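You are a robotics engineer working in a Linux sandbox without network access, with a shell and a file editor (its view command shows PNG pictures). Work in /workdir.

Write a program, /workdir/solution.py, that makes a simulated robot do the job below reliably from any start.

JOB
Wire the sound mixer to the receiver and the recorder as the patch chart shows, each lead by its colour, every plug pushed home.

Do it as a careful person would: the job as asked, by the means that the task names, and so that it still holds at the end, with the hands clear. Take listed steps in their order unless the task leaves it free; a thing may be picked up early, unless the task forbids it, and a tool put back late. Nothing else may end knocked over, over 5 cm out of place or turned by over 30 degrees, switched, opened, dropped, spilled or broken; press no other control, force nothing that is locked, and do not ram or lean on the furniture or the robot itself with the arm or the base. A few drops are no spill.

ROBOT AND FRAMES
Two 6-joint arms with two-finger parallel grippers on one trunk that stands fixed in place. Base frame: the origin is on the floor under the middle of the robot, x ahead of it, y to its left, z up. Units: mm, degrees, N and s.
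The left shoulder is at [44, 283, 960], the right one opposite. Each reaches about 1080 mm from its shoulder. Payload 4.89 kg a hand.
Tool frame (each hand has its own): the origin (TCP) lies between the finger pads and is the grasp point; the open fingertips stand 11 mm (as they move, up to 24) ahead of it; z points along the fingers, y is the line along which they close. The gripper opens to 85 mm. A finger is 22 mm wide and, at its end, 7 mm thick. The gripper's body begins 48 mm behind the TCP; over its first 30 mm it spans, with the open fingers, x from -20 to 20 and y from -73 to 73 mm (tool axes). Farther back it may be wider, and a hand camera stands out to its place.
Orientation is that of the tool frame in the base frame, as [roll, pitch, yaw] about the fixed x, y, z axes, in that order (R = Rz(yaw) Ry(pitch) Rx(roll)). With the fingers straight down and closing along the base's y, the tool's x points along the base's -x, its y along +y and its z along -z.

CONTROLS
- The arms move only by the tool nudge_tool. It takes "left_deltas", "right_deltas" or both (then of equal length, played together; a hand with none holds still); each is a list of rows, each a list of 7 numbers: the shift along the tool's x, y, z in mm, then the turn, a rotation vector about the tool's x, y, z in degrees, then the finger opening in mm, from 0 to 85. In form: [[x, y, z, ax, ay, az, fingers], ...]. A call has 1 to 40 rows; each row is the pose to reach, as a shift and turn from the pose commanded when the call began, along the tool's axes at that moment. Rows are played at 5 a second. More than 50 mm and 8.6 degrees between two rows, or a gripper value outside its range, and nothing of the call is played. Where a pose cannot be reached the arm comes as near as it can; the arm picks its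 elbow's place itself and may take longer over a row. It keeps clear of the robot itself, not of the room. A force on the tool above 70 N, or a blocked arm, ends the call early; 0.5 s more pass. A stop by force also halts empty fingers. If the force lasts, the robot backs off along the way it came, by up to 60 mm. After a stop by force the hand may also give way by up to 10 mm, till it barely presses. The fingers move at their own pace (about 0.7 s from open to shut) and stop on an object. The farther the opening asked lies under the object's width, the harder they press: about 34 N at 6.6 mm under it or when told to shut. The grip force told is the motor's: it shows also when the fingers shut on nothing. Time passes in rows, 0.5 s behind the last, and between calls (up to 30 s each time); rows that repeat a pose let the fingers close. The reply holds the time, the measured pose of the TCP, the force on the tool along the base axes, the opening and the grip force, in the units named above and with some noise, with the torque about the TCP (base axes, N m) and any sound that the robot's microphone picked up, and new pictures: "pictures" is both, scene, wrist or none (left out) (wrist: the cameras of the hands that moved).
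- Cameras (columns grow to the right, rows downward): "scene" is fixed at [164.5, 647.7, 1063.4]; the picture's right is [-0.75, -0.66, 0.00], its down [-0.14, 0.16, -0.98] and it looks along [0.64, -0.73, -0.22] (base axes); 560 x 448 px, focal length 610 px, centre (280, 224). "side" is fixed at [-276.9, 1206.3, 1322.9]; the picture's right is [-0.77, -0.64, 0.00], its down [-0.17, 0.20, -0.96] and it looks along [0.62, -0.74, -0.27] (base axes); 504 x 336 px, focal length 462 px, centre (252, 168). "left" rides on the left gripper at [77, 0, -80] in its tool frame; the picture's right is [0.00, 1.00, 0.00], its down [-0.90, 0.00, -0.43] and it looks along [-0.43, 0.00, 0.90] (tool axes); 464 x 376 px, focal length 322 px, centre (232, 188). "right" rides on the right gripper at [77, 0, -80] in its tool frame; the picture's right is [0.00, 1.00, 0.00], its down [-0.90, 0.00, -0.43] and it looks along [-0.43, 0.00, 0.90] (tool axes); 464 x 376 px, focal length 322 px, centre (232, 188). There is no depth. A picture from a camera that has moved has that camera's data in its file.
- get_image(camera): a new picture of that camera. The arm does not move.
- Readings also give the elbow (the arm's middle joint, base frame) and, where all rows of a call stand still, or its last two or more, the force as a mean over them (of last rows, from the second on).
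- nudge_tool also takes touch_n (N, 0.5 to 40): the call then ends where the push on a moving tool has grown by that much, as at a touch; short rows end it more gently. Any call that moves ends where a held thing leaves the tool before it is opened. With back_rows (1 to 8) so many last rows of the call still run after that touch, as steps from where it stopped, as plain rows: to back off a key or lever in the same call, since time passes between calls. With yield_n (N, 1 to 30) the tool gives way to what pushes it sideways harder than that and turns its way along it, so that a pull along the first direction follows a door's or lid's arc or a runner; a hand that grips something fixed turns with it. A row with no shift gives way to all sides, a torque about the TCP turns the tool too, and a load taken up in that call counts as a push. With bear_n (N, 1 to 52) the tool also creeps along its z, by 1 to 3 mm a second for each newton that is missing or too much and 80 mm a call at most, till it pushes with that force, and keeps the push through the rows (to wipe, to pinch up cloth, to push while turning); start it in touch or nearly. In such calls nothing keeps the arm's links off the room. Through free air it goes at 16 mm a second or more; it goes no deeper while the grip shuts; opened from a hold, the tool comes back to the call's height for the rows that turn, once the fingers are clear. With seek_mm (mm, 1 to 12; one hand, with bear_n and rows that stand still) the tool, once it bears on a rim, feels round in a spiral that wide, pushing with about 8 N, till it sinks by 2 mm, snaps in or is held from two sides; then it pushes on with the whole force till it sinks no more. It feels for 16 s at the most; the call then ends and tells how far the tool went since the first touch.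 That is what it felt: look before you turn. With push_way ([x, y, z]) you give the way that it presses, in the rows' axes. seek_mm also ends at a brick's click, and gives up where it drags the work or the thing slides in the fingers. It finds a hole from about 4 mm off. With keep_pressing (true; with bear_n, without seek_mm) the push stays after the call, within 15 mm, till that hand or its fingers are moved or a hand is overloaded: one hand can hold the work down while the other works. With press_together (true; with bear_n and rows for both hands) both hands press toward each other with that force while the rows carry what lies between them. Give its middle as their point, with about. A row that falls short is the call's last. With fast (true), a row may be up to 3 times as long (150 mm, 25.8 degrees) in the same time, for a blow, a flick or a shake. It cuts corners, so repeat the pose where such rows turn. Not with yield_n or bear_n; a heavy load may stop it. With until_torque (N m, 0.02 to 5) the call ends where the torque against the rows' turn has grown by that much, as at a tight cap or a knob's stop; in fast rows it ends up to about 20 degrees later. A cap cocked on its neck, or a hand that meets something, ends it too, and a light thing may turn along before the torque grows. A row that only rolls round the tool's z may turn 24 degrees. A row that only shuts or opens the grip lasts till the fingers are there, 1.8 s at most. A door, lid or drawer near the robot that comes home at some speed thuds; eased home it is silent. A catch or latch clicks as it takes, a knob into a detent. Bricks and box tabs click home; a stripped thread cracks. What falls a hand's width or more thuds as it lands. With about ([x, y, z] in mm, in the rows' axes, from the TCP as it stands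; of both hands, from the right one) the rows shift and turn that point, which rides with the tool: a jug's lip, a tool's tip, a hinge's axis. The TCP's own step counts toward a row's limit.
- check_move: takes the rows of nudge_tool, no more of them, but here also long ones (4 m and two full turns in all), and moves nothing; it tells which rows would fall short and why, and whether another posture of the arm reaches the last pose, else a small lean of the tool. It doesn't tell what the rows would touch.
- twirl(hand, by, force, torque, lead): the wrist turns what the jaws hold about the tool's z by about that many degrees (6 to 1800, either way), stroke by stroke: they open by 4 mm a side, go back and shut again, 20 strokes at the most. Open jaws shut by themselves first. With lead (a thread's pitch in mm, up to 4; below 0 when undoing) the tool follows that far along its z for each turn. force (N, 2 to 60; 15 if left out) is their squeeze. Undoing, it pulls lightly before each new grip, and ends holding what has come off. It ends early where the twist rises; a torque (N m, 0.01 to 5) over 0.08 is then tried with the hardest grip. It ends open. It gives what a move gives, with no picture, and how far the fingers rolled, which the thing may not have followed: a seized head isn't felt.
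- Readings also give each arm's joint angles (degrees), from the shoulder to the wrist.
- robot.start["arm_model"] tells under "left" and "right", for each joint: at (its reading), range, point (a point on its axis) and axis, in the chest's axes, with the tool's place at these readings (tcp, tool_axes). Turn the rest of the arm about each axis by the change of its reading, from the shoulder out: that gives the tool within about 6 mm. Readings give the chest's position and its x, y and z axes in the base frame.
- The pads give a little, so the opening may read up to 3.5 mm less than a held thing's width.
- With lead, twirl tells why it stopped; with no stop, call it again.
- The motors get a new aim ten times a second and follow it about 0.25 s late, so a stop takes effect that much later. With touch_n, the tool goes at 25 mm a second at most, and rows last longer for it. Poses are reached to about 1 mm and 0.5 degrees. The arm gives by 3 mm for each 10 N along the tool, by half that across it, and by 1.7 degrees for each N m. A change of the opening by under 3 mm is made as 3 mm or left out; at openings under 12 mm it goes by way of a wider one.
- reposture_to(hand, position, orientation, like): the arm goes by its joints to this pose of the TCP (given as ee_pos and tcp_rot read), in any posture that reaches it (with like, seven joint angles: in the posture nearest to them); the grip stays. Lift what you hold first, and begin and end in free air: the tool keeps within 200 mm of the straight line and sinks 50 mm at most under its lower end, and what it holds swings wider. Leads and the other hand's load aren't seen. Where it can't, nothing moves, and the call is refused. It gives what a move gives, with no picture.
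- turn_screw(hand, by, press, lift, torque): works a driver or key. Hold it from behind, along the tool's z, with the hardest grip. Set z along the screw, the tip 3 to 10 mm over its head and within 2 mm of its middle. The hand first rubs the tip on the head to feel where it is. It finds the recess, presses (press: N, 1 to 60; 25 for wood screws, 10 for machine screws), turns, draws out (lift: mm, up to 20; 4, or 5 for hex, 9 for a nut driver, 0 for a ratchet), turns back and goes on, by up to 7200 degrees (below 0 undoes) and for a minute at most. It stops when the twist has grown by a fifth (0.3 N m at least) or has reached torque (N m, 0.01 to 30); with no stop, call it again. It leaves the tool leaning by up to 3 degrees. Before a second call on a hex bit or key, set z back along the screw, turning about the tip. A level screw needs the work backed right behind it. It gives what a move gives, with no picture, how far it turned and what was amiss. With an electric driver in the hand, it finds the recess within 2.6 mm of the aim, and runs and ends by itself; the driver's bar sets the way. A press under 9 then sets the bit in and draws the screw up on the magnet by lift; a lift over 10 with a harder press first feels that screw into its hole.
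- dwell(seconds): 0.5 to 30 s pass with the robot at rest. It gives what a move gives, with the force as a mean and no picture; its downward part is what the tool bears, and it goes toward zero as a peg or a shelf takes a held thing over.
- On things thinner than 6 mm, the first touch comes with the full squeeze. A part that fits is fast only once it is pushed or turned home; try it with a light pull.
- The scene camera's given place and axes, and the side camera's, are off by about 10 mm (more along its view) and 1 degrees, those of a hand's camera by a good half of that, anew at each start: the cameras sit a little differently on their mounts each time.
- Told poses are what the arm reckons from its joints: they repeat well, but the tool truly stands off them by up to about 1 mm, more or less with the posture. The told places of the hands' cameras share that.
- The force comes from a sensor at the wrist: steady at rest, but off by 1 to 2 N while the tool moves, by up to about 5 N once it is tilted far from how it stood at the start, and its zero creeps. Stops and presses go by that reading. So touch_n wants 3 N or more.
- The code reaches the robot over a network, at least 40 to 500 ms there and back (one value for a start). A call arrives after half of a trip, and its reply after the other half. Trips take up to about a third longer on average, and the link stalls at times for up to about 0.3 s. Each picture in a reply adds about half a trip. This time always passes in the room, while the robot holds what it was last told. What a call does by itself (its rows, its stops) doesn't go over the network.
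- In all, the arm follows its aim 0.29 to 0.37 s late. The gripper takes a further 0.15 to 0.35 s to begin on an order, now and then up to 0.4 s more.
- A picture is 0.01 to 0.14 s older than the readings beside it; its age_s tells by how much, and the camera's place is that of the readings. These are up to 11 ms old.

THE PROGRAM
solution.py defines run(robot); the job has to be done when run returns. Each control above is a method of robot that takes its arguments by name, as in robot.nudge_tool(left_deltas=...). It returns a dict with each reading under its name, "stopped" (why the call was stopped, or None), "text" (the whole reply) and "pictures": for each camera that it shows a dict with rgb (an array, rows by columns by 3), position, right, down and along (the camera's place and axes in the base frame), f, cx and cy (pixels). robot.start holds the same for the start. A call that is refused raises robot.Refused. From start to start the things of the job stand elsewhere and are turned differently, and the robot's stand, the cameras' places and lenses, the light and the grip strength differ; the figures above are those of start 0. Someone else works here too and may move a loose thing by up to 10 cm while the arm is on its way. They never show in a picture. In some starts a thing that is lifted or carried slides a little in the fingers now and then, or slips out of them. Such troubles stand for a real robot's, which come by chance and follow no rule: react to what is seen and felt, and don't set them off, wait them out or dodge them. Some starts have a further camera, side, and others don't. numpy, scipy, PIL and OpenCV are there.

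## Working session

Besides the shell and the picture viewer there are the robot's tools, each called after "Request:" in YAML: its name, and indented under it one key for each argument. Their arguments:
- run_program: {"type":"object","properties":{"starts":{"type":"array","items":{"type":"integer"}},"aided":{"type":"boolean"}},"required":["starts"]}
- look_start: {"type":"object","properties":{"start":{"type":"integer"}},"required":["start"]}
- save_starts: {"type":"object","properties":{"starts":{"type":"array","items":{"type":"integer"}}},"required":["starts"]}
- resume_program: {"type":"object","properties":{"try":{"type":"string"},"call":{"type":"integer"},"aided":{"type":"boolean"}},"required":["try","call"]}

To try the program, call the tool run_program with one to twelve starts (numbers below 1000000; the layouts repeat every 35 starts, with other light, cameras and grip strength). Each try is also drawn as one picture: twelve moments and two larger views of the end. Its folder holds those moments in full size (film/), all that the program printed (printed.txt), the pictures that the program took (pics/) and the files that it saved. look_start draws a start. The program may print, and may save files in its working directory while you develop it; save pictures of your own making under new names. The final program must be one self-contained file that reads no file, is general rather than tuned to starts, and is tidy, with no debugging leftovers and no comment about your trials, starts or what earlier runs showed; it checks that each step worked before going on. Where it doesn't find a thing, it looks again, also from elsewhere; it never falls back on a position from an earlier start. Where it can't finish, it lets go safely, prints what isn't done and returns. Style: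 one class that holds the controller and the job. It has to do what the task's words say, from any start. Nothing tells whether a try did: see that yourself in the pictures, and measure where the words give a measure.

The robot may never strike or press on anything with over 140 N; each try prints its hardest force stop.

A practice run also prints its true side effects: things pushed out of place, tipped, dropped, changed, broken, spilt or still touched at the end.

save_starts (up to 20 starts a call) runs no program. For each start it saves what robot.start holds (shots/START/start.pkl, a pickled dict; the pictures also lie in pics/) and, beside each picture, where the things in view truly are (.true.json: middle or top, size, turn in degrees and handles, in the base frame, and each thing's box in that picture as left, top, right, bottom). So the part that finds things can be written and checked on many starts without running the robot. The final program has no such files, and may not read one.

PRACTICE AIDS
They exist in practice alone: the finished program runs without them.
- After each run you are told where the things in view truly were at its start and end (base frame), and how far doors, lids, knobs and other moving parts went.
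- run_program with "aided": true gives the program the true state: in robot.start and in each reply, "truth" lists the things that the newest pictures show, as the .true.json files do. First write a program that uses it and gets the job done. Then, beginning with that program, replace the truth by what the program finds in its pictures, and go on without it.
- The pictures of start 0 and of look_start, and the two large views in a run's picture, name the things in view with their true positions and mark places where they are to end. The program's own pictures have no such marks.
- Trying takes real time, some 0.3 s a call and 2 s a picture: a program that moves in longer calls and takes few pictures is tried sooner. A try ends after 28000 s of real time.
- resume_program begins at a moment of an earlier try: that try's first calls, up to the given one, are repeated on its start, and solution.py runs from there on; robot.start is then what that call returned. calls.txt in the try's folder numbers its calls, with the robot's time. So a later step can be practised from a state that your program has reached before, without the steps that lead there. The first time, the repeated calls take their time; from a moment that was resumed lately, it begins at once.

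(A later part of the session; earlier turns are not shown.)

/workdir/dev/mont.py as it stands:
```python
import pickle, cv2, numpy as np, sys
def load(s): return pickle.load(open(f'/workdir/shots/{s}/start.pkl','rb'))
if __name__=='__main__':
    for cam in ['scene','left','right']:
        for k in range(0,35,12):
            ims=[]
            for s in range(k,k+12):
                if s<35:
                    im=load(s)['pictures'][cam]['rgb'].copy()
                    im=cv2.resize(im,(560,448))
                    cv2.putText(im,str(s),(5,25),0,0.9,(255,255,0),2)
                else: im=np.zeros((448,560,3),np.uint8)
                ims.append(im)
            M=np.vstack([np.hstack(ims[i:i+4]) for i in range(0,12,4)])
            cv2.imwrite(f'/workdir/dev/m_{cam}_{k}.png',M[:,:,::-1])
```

View /workdir/dev/m_scene_0.png

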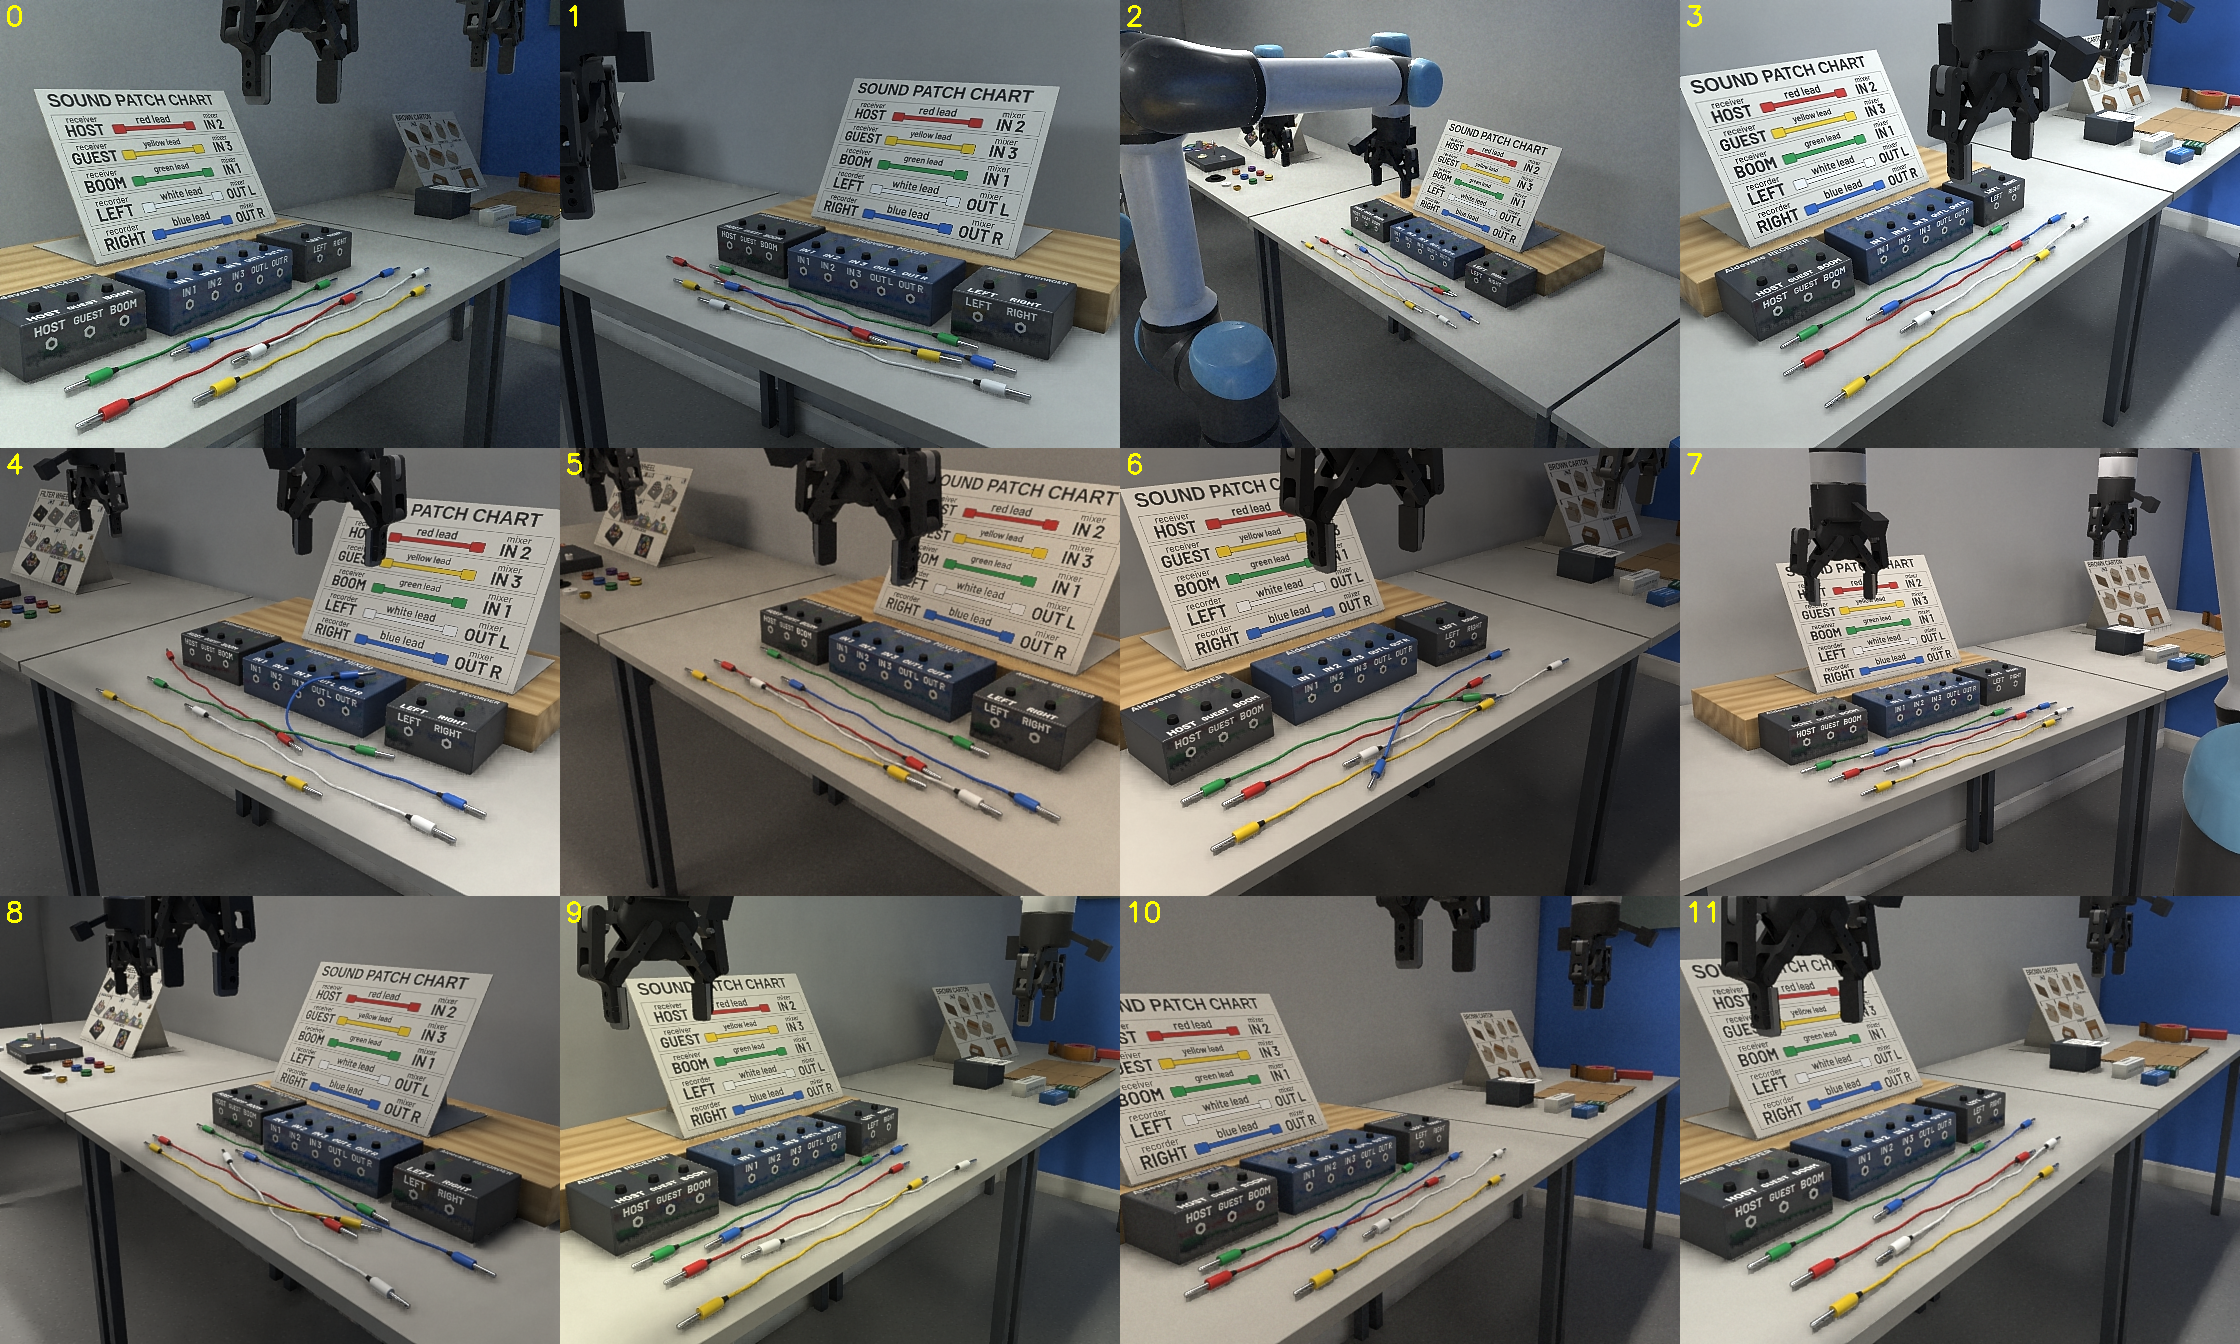

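View /workdir/dev/m_scene_12.png

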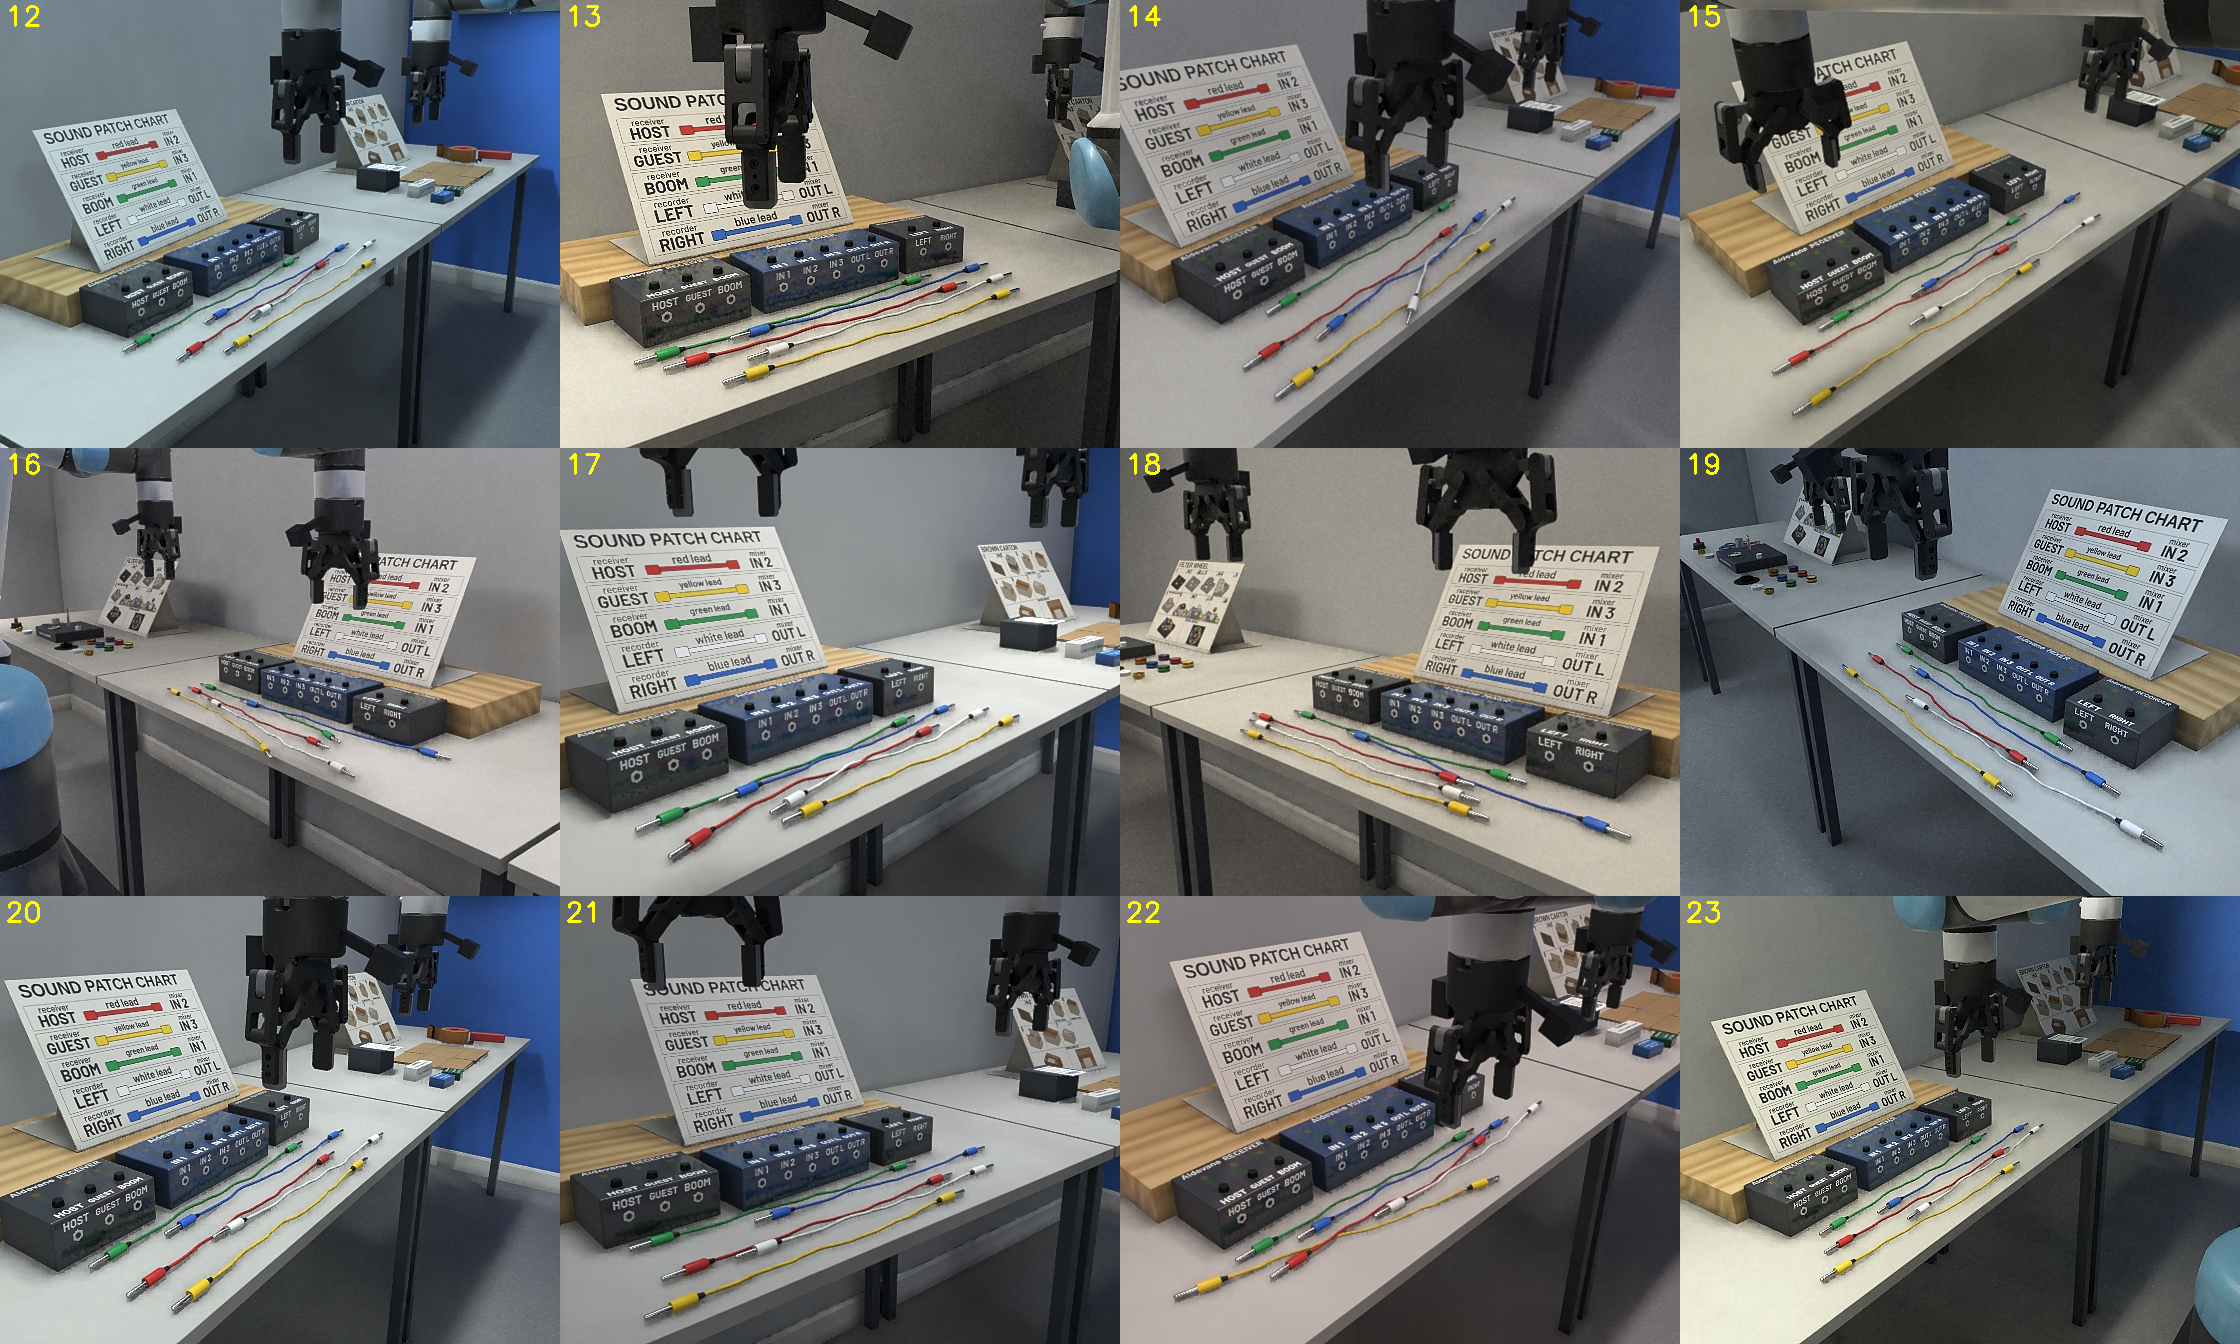

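View /workdir/dev/m_scene_24.png

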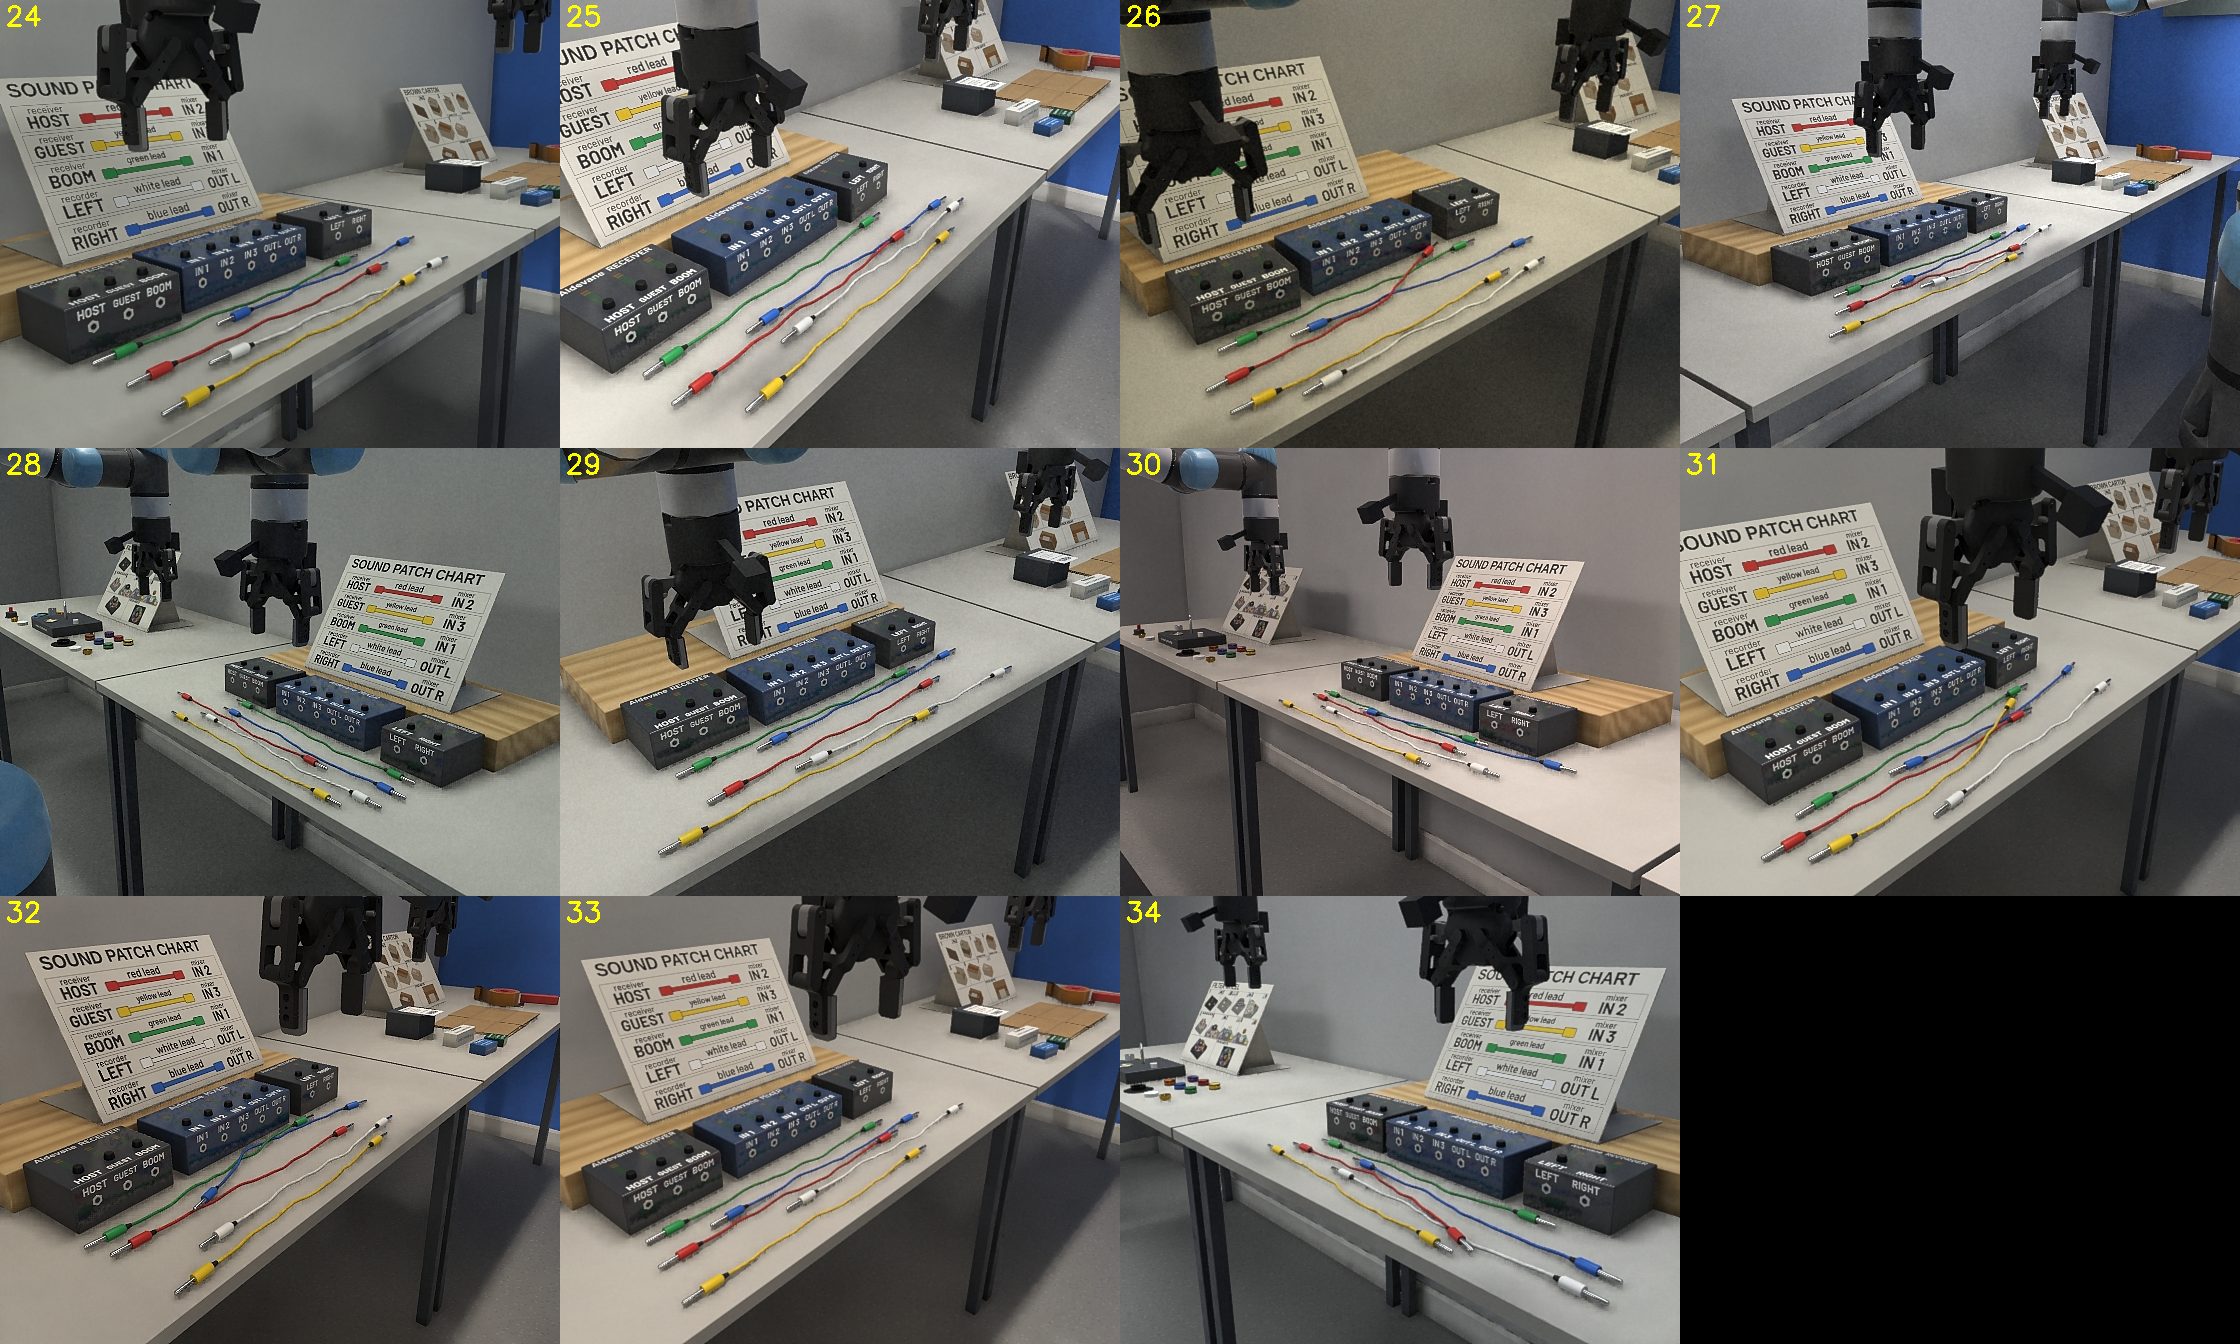

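```bash
cd /workdir; python3 -c "
import sys; sys.path.insert(0,'dev')
from mont import *
import json
for s in range(35):
    th={}
    for cam in ['scene','side','left','right']:
        t=json.load(open(f'shots/{s}/pics/000_{cam}.true.json'))
        for x in t['things']:
            th[(x['name'],tuple(x.get('centre',x.get('top',[]))))]=x
    print('--',s, ' '.join(f\"{k[0].split()[0][:1]}{[int(v) for v in x['centre']]}y{x['yaw']:.0f}t{x['tilt']}\".replace(' ','') for k,x in th.items() if 'plug' in k[0]))
    for k,x in th.items():
        if 'jack' not in k[0]: print('     ',{a:b for a,b in x.items() if a!='box'})
"
```

```text
-- 0 r[680,324,747]y3t90 r[701,-141,747]y3t90 y[633,214,747]y1t90 y[637,-252,747]y1t90 g[756,293,747]y3t90 g[775,-173,747]y3t90 w[670,122,747]y3t90 w[688,-344,747]y3t90 b[741,157,747]y-1t90 b[732,-309,747]y-1t90
-- 1 r[536,603,747]y41t90 r[835,246,747]y40t90 y[565,480,747]y46t90 y[914,175,747]y58t90 g[623,542,747]y45t90 g[952,213,747]y45t90 w[615,391,747]y50t90 w[969,88,747]y51t90 b[636,463,747]y-41t89 b[977,145,747]y47t90
      {'name': 'microphone receiver', 'centre': [714.0, 587.0, 780.0], 'size': [170.0, 120.0, 81.0], 'yaw': -45.0, 'tilt': 0, 'foot_top_z': [740.0, 821.0]}
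-- 2 r[678,306,747]y6t90 r[740,-155,747]y-72t89 y[625,303,747]y2t90 y[634,-163,747]y2t90 g[772,307,747]y-2t90 g[755,-159,747]y1t90 w[669,202,747]y-2t90 w[651,-264,747]y-2t90 b[734,181,747]y-3t90 b[706,-284,747]y-1t90
      {'name': 'microphone receiver', 'centre': [870.0, 260.0, 780.0], 'size': [170.0, 120.0, 81.0], 'yaw': -90.0, 'tilt': 0, 'foot_top_z': [740.0, 821.0]}
-- 3 r[768,278,747]y-1t90 r[758,-188,747]y-1t90 y[682,275,747]y3t90 y[699,-190,747]y3t90 g[823,250,747]y1t90 g[829,-216,747]y1t90 w[722,115,747]y0t90 w[721,-351,747]y0t90 b[783,127,747]y-1t90 b[768,-339,747]y-1t90
      {'name': 'sound recorder', 'centre': [918.0, -276.0, 780.0], 'size': [140.0, 120.0, 81.0], 'yaw': -91.0, 'tilt': 0, 'foot_top_z': [740.0, 821.0]}
-- 4 r[824,406,747]y-27t90 r[708,-44,747]y-7t90 y[620,325,747]y1t90 y[628,-141,747]y1t90 g[716,301,747]y-2t90 g[768,-158,747]y-159t89 w[686,148,747]y-2t90 w[663,-317,747]y-2t90 b[849,-63,820]y113t93 b[733,-320,747]y-2t90
      {'name': 'microphone receiver', 'centre': [870.0, 260.0, 780.0], 'size': [170.0, 120.0, 81.0], 'yaw': -90.0, 'tilt': 0, 'foot_top_z': [740.0, 821.0]}
-- 5 r[737,240,747]y3t90 r[729,-225,747]y-4t90 y[677,242,747]y3t90 y[697,-224,747]y3t90 g[835,230,747]y-1t90 g[822,-236,747]y-1t90 w[733,145,747]y-2t90 w[718,-321,747]y-1t90 b[777,93,747]y-1t90 b[761,-372,747]y-1t90
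-- 6 r[760,190,747]y1t90 r[759,-276,747]y5t90 y[697,240,747]y0t90 y[696,-226,747]y0t90 g[802,225,747]y2t90 g[723,-226,747]y146t90 w[722,27,747]y9t90 w[701,-439,747]y-2t90 b[679,40,747]y30t88 b[808,-395,747]y177t90
-- 7 r[754,347,747]y1t90 r[755,-119,747]y1t90 y[676,336,747]y1t90 y[684,-130,747]y1t90 g[816,364,747]y-1t90 g[805,-102,747]y-1t90 w[724,253,747]y-1t90 w[714,-213,747]y-1t90 b[800,250,747]y-4t90 b[765,-214,747]y-4t90
      {'name': 'microphone receiver', 'centre': [920.0, 310.0, 780.0], 'size': [170.0, 120.0, 81.0], 'yaw': -90.0, 'tilt': 0, 'foot_top_z': [740.0, 821.0]}
-- 8 r[723,266,747]y3t90 r[745,-200,747]y13t90 y[691,240,747]y2t90 y[773,-210,747]y-62t85 g[826,267,747]y0t90 g[814,-198,747]y-179t89 w[773,114,747]y-30t90 w[683,-341,747]y-4t90 b[805,95,747]y-38t90 b[810,-369,747]y0t90
      {'name': 'microphone receiver', 'centre': [920.0, 210.0, 780.0], 'size': [170.0, 120.0, 81.0], 'yaw': -90.0, 'tilt': 0, 'foot_top_z': [740.0, 821.0]}
-- 9 r[707,310,747]y1t90 r[711,-156,747]y1t90 y[627,350,747]y3t90 y[646,-116,747]y-81t90 g[768,314,747]y1t90 g[777,-152,747]y1t90 w[678,212,747]y-6t90 w[626,-251,747]y-6t90 b[741,225,747]y4t90 b[767,-241,747]y4t90
      {'name': 'microphone receiver', 'centre': [870.0, 260.0, 780.0], 'size': [170.0, 120.0, 81.0], 'yaw': -90.0, 'tilt': 0, 'foot_top_z': [740.0, 821.0]}
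-- 10 r[785,255,747]y-1t90 r[768,-211,747]y-1t90 y[688,185,747]y0t90 y[681,-281,747]y0t90 g[823,209,747]y-1t90 g[850,-255,747]y8t90 w[724,18,747]y4t90 w[753,-447,747]y4t90 b[762,87,747]y-77t89 b[817,-375,747]y5t90
-- 11 r[755,309,747]y-1t90 r[739,-157,747]y-1t90 y[683,347,747]y0t90 y[676,-119,747]y0t90 g[825,311,747]y1t90 g[828,-155,747]y1t90 w[716,218,747]y2t90 w[732,-248,747]y2t90 b[794,136,747]y4t90 b[825,-329,747]y4t90
      {'name': 'sound recorder', 'centre': [920.0, -230.0, 780.0], 'size': [140.0, 120.0, 81.0], 'yaw': -90.0, 'tilt': 0, 'foot_top_z': [740.0, 821.0]}
-- 12 r[736,223,747]y3t90 r[757,-242,747]y3t90 y[687,163,747]y-1t90 y[672,-303,747]y-1t90 g[830,249,747]y0t90 g[826,-217,747]y0t90 w[726,39,747]y1t90 w[731,-427,747]y1t90 b[785,97,747]y-1t90 b[776,-369,747]y-1t90
-- 13 r[751,-265,747]y-46t90 r[414,-587,747]y-46t90 y[666,-243,747]y-46t90 y[329,-565,747]y-46t90 g[796,-276,747]y-41t90 g[475,-615,747]y-44t90 w[655,-307,747]y-44t90 w[332,-643,747]y-44t90 b[697,-363,747]y-43t90 b[370,-696,747]y-41t90
      {'name': 'sound recorder', 'centre': [482.0, -740.0, 780.0], 'size': [140.0, 120.0, 81.0], 'yaw': -139.0, 'tilt': 0, 'foot_top_z': [740.0, 821.0]}
-- 14 r[755,348,747]y1t90 r[766,-118,747]y3t90 y[680,355,747]y1t90 y[674,-111,747]y0t90 g[828,252,747]y1t90 g[836,-214,747]y1t90 w[660,138,748]y0t83 w[737,-312,747]y4t90 b[726,246,747]y6t90 b[752,-217,747]y4t90
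      {'name': 'sound recorder', 'centre': [920.0, -230.0, 780.0], 'size': [140.0, 120.0, 81.0], 'yaw': -90.0, 'tilt': 0, 'foot_top_z': [740.0, 821.0]}
-- 15 r[739,442,747]y-2t90 r[716,-24,747]y-2t90 y[650,458,747]y0t90 y[643,-8,747]y0t90 g[774,343,747]y0t90 g[774,-123,747]y0t90 w[675,226,747]y-2t90 w[658,-240,747]y-2t90 b[735,175,747]y2t90 b[746,-291,747]y2t90
      {'name': 'sound recorder', 'centre': [865.0, -192.0, 780.0], 'size': [140.0, 120.0, 81.0], 'yaw': -92.0, 'tilt': 0, 'foot_top_z': [740.0, 821.0]}
-- 16 r[711,302,747]y-2t90 r[688,-163,747]y-2t90 y[665,324,747]y-2t90 y[590,-133,747]y-179t90 g[754,307,747]y4t90 g[731,-157,747]y-13t90 w[687,180,747]y-6t90 w[633,-283,747]y-6t90 b[745,122,747]y-78t89 b[806,-340,747]y6t90
      {'name': 'sound recorder', 'centre': [862.0, -214.0, 780.0], 'size': [140.0, 120.0, 81.0], 'yaw': -88.0, 'tilt': 0, 'foot_top_z': [740.0, 821.0]}
-- 17 r[677,321,747]y15t90 r[707,-139,747]y-132t90 y[641,192,747]y0t90 y[636,-274,747]y0t90 g[748,314,747]y3t90 g[767,-151,747]y3t90 w[674,187,747]y-50t90 w[696,-275,747]y2t90 b[741,210,747]y2t90 b[755,-256,747]y3t90
      {'name': 'microphone receiver', 'centre': [870.0, 260.0, 780.0], 'size': [170.0, 120.0, 81.0], 'yaw': -90.0, 'tilt': 0, 'foot_top_z': [740.0, 821.0]}
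-- 18 r[701,263,747]y2t90 r[712,-203,747]y2t90 y[628,190,747]y2t90 y[643,-276,747]y3t90 g[765,212,747]y1t90 g[770,-254,747]y1t90 w[670,228,747]y1t90 w[676,-238,747]y1t90 b[749,41,747]y-3t90 b[720,-424,747]y-3t90
      {'name': 'sound recorder', 'centre': [870.0, -330.0, 780.0], 'size': [140.0, 120.0, 81.0], 'yaw': -90.0, 'tilt': 0, 'foot_top_z': [740.0, 821.0]}
-- 19 r[750,296,747]y-1t90 r[741,-170,747]y0t90 y[676,278,747]y0t90 y[670,-188,747]y0t90 g[826,297,747]y0t90 g[822,-169,747]y0t90 w[713,83,747]y6t90 w[749,-381,747]y6t90 b[788,182,747]y1t90 b[793,-284,747]y1t90
      {'name': 'microphone receiver', 'centre': [913.0, 265.0, 780.0], 'size': [170.0, 120.0, 81.0], 'yaw': -91.0, 'tilt': 0, 'foot_top_z': [740.0, 821.0]}
-- 20 r[741,356,747]y2t90 r[745,-110,747]y1t90 y[681,344,747]y0t90 y[680,-122,747]y0t90 g[824,343,747]y0t90 g[824,-123,747]y0t90 w[736,200,747]y-5t90 w[709,-266,747]y-3t90 b[800,230,747]y-1t90 b[788,-235,747]y-1t90
      {'name': 'sound recorder', 'centre': [920.0, -180.0, 780.0], 'size': [140.0, 120.0, 81.0], 'yaw': -90.0, 'tilt': 0, 'foot_top_z': [740.0, 821.0]}
-- 21 r[739,239,747]y2t90 r[746,-227,747]y2t90 y[677,286,747]y1t90 y[683,-180,747]y1t90 g[834,239,747]y0t90 g[830,-227,747]y0t90 w[728,146,747]y0t90 w[727,-320,747]y0t90 b[801,71,747]y1t90 b[801,-395,747]y1t90
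      {'name': 'sound recorder', 'centre': [918.0, -270.0, 780.0], 'size': [140.0, 120.0, 81.0], 'yaw': -88.0, 'tilt': 0, 'foot_top_z': [740.0, 821.0]}
-- 22 r[759,246,747]y-86t89 r[773,-219,747]y8t90 y[809,352,747]y-13t90 y[684,-97,747]y-14t90 g[819,258,747]y-1t90 g[809,-208,747]y-1t90 w[749,57,747]y-3t90 w[772,-408,747]y8t90 b[795,169,747]y0t90 b[787,-296,747]y0t90
      {'name': 'sound recorder', 'centre': [920.0, -280.0, 780.0], 'size': [140.0, 120.0, 81.0], 'yaw': -90.0, 'tilt': 0, 'foot_top_z': [740.0, 821.0]}
-- 23 r[719,313,747]y-3t90 r[688,-152,747]y-3t90 y[667,369,747]y-4t90 y[629,-96,747]y-4t90 g[771,278,747]y1t90 g[773,-188,747]y1t90 w[676,152,747]y2t90 w[687,-314,747]y2t90 b[736,165,747]y-1t90 b[723,-301,747]y-1t90
-- 24 r[748,286,747]y1t90 r[754,-180,747]y1t90 y[672,298,747]y2t90 y[684,-168,747]y2t90 g[822,281,747]y0t90 g[821,-185,747]y0t90 w[714,195,747]y-2t90 w[691,-270,747]y-2t90 b[792,113,747]y2t90 b[802,-353,747]y2t90
      {'name': 'microphone receiver', 'centre': [907.0, 245.0, 780.0], 'size': [170.0, 120.0, 81.0], 'yaw': -90.0, 'tilt': 0, 'foot_top_z': [740.0, 821.0]}
-- 25 r[707,304,747]y0t90 r[703,-162,747]y0t90 y[632,261,747]y1t90 y[638,-205,747]y1t90 g[774,293,747]y0t90 g[774,-173,747]y0t90 w[678,146,747]y0t90 w[677,-320,747]y0t90 b[729,158,747]y-2t90 b[708,-308,747]y-2t90
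      {'name': 'microphone receiver', 'centre': [870.0, 262.0, 780.0], 'size': [170.0, 120.0, 81.0], 'yaw': -90.0, 'tilt': 0, 'foot_top_z': [740.0, 821.0]}
-- 26 r[708,389,747]y2t90 r[800,-61,747]y-54t90 y[648,382,747]y-1t90 y[654,-84,747]y3t90 g[774,343,747]y0t90 g[774,-123,747]y-1t90 w[620,298,747]y2t90 w[637,-167,747]y5t90 b[736,245,747]y-2t90 b[707,-220,747]y-1t90
      {'name': 'microphone receiver', 'centre': [864.0, 304.0, 780.0], 'size': [170.0, 120.0, 81.0], 'yaw': -94.0, 'tilt': 0, 'foot_top_z': [740.0, 821.0]}
-- 27 r[712,342,747]y-3t90 r[671,-123,747]y172t90 y[656,404,747]y-2t90 y[640,-61,747]y-2t90 g[771,292,747]y-1t90 g[757,-173,747]y-1t90 w[676,163,747]y-8t90 w[700,-301,747]y3t90 b[726,194,747]y3t90 b[746,-272,747]y3t90
      {'name': 'sound recorder', 'centre': [870.0, -230.0, 780.0], 'size': [140.0, 120.0, 81.0], 'yaw': -90.0, 'tilt': 0, 'foot_top_z': [740.0, 821.0]}
-- 28 r[706,361,747]y0t90 r[698,-105,747]y0t90 y[628,252,747]y0t90 y[625,-214,747]y0t90 g[786,226,747]y-1t90 g[777,-240,747]y-1t90 w[675,207,747]y0t90 w[669,-259,747]y0t90 b[734,202,747]y-1t90 b[724,-264,747]y-1t90
      {'name': 'microphone receiver', 'centre': [870.0, 260.0, 780.0], 'size': [170.0, 120.0, 81.0], 'yaw': -90.0, 'tilt': 0, 'foot_top_z': [740.0, 821.0]}
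-- 29 r[741,289,747]y4t90 r[767,-176,747]y4t90 y[693,382,747]y1t90 y[693,-84,747]y1t90 g[825,296,747]y2t90 g[830,-171,747]y2t90 w[717,149,747]y-2t90 w[699,-317,747]y-2t90 b[803,165,747]y4t90 b[828,-300,747]y4t90
      {'name': 'microphone receiver', 'centre': [920.0, 260.0, 780.0], 'size': [170.0, 120.0, 81.0], 'yaw': -90.0, 'tilt': 0, 'foot_top_z': [740.0, 821.0]}
-- 30 r[767,292,747]y0t90 r[759,-174,747]y-1t90 y[675,293,747]y0t90 y[673,-173,747]y0t90 g[805,299,747]y1t90 g[821,-166,747]y-86t89 w[724,187,747]y1t90 w[728,-279,747]y1t90 b[784,115,747]y-78t90 b[837,-347,747]y9t90
      {'name': 'microphone receiver', 'centre': [920.0, 260.0, 780.0], 'size': [170.0, 120.0, 81.0], 'yaw': -90.0, 'tilt': 0, 'foot_top_z': [740.0, 821.0]}
-- 31 r[769,323,747]y-1t90 r[755,-143,747]y12t90 y[721,285,747]y-4t90 y[795,-170,747]y-68t88 g[810,249,747]y2t90 g[819,-217,747]y0t90 w[674,120,747]y4t90 w[706,-344,747]y4t90 b[786,97,747]y-10t90 b[800,-366,747]y-168t90
-- 32 r[783,365,747]y-1t90 r[755,-101,747]y-3t90 y[671,363,747]y2t90 y[683,-103,747]y2t90 g[822,375,747]y-5t90 g[840,-91,747]y-175t88 w[710,285,747]y1t90 w[713,-181,747]y1t90 b[787,229,747]y17t91 b[802,-225,747]y167t90
      {'name': 'sound recorder', 'centre': [920.0, -180.0, 780.0], 'size': [140.0, 120.0, 81.0], 'yaw': -90.0, 'tilt': 0, 'foot_top_z': [740.0, 821.0]}
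-- 33 r[766,271,747]y0t90 r[760,-195,747]y0t90 y[690,286,747]y0t90 y[685,-180,747]y0t90 g[825,253,747]y-1t90 g[813,-213,747]y-1t90 w[734,68,747]y0t90 w[728,-398,747]y0t90 b[787,170,747]y-1t90 b[777,-295,747]y-1t90
-- 34 r[717,296,747]y-1t90 r[654,-161,747]y160t90 y[673,319,747]y-5t90 y[625,-144,747]y-5t90 g[770,275,747]y1t90 g[772,-191,747]y1t90 w[689,133,747]y-3t90 w[660,-332,747]y-3t90 b[743,144,747]y-4t90 b[710,-320,747]y-4t90
      {'name': 'microphone receiver', 'centre': [863.0, 255.0, 780.0], 'size': [170.0, 120.0, 81.0], 'yaw': -88.0, 'tilt': 0, 'foot_top_z': [740.0, 821.0]}
```

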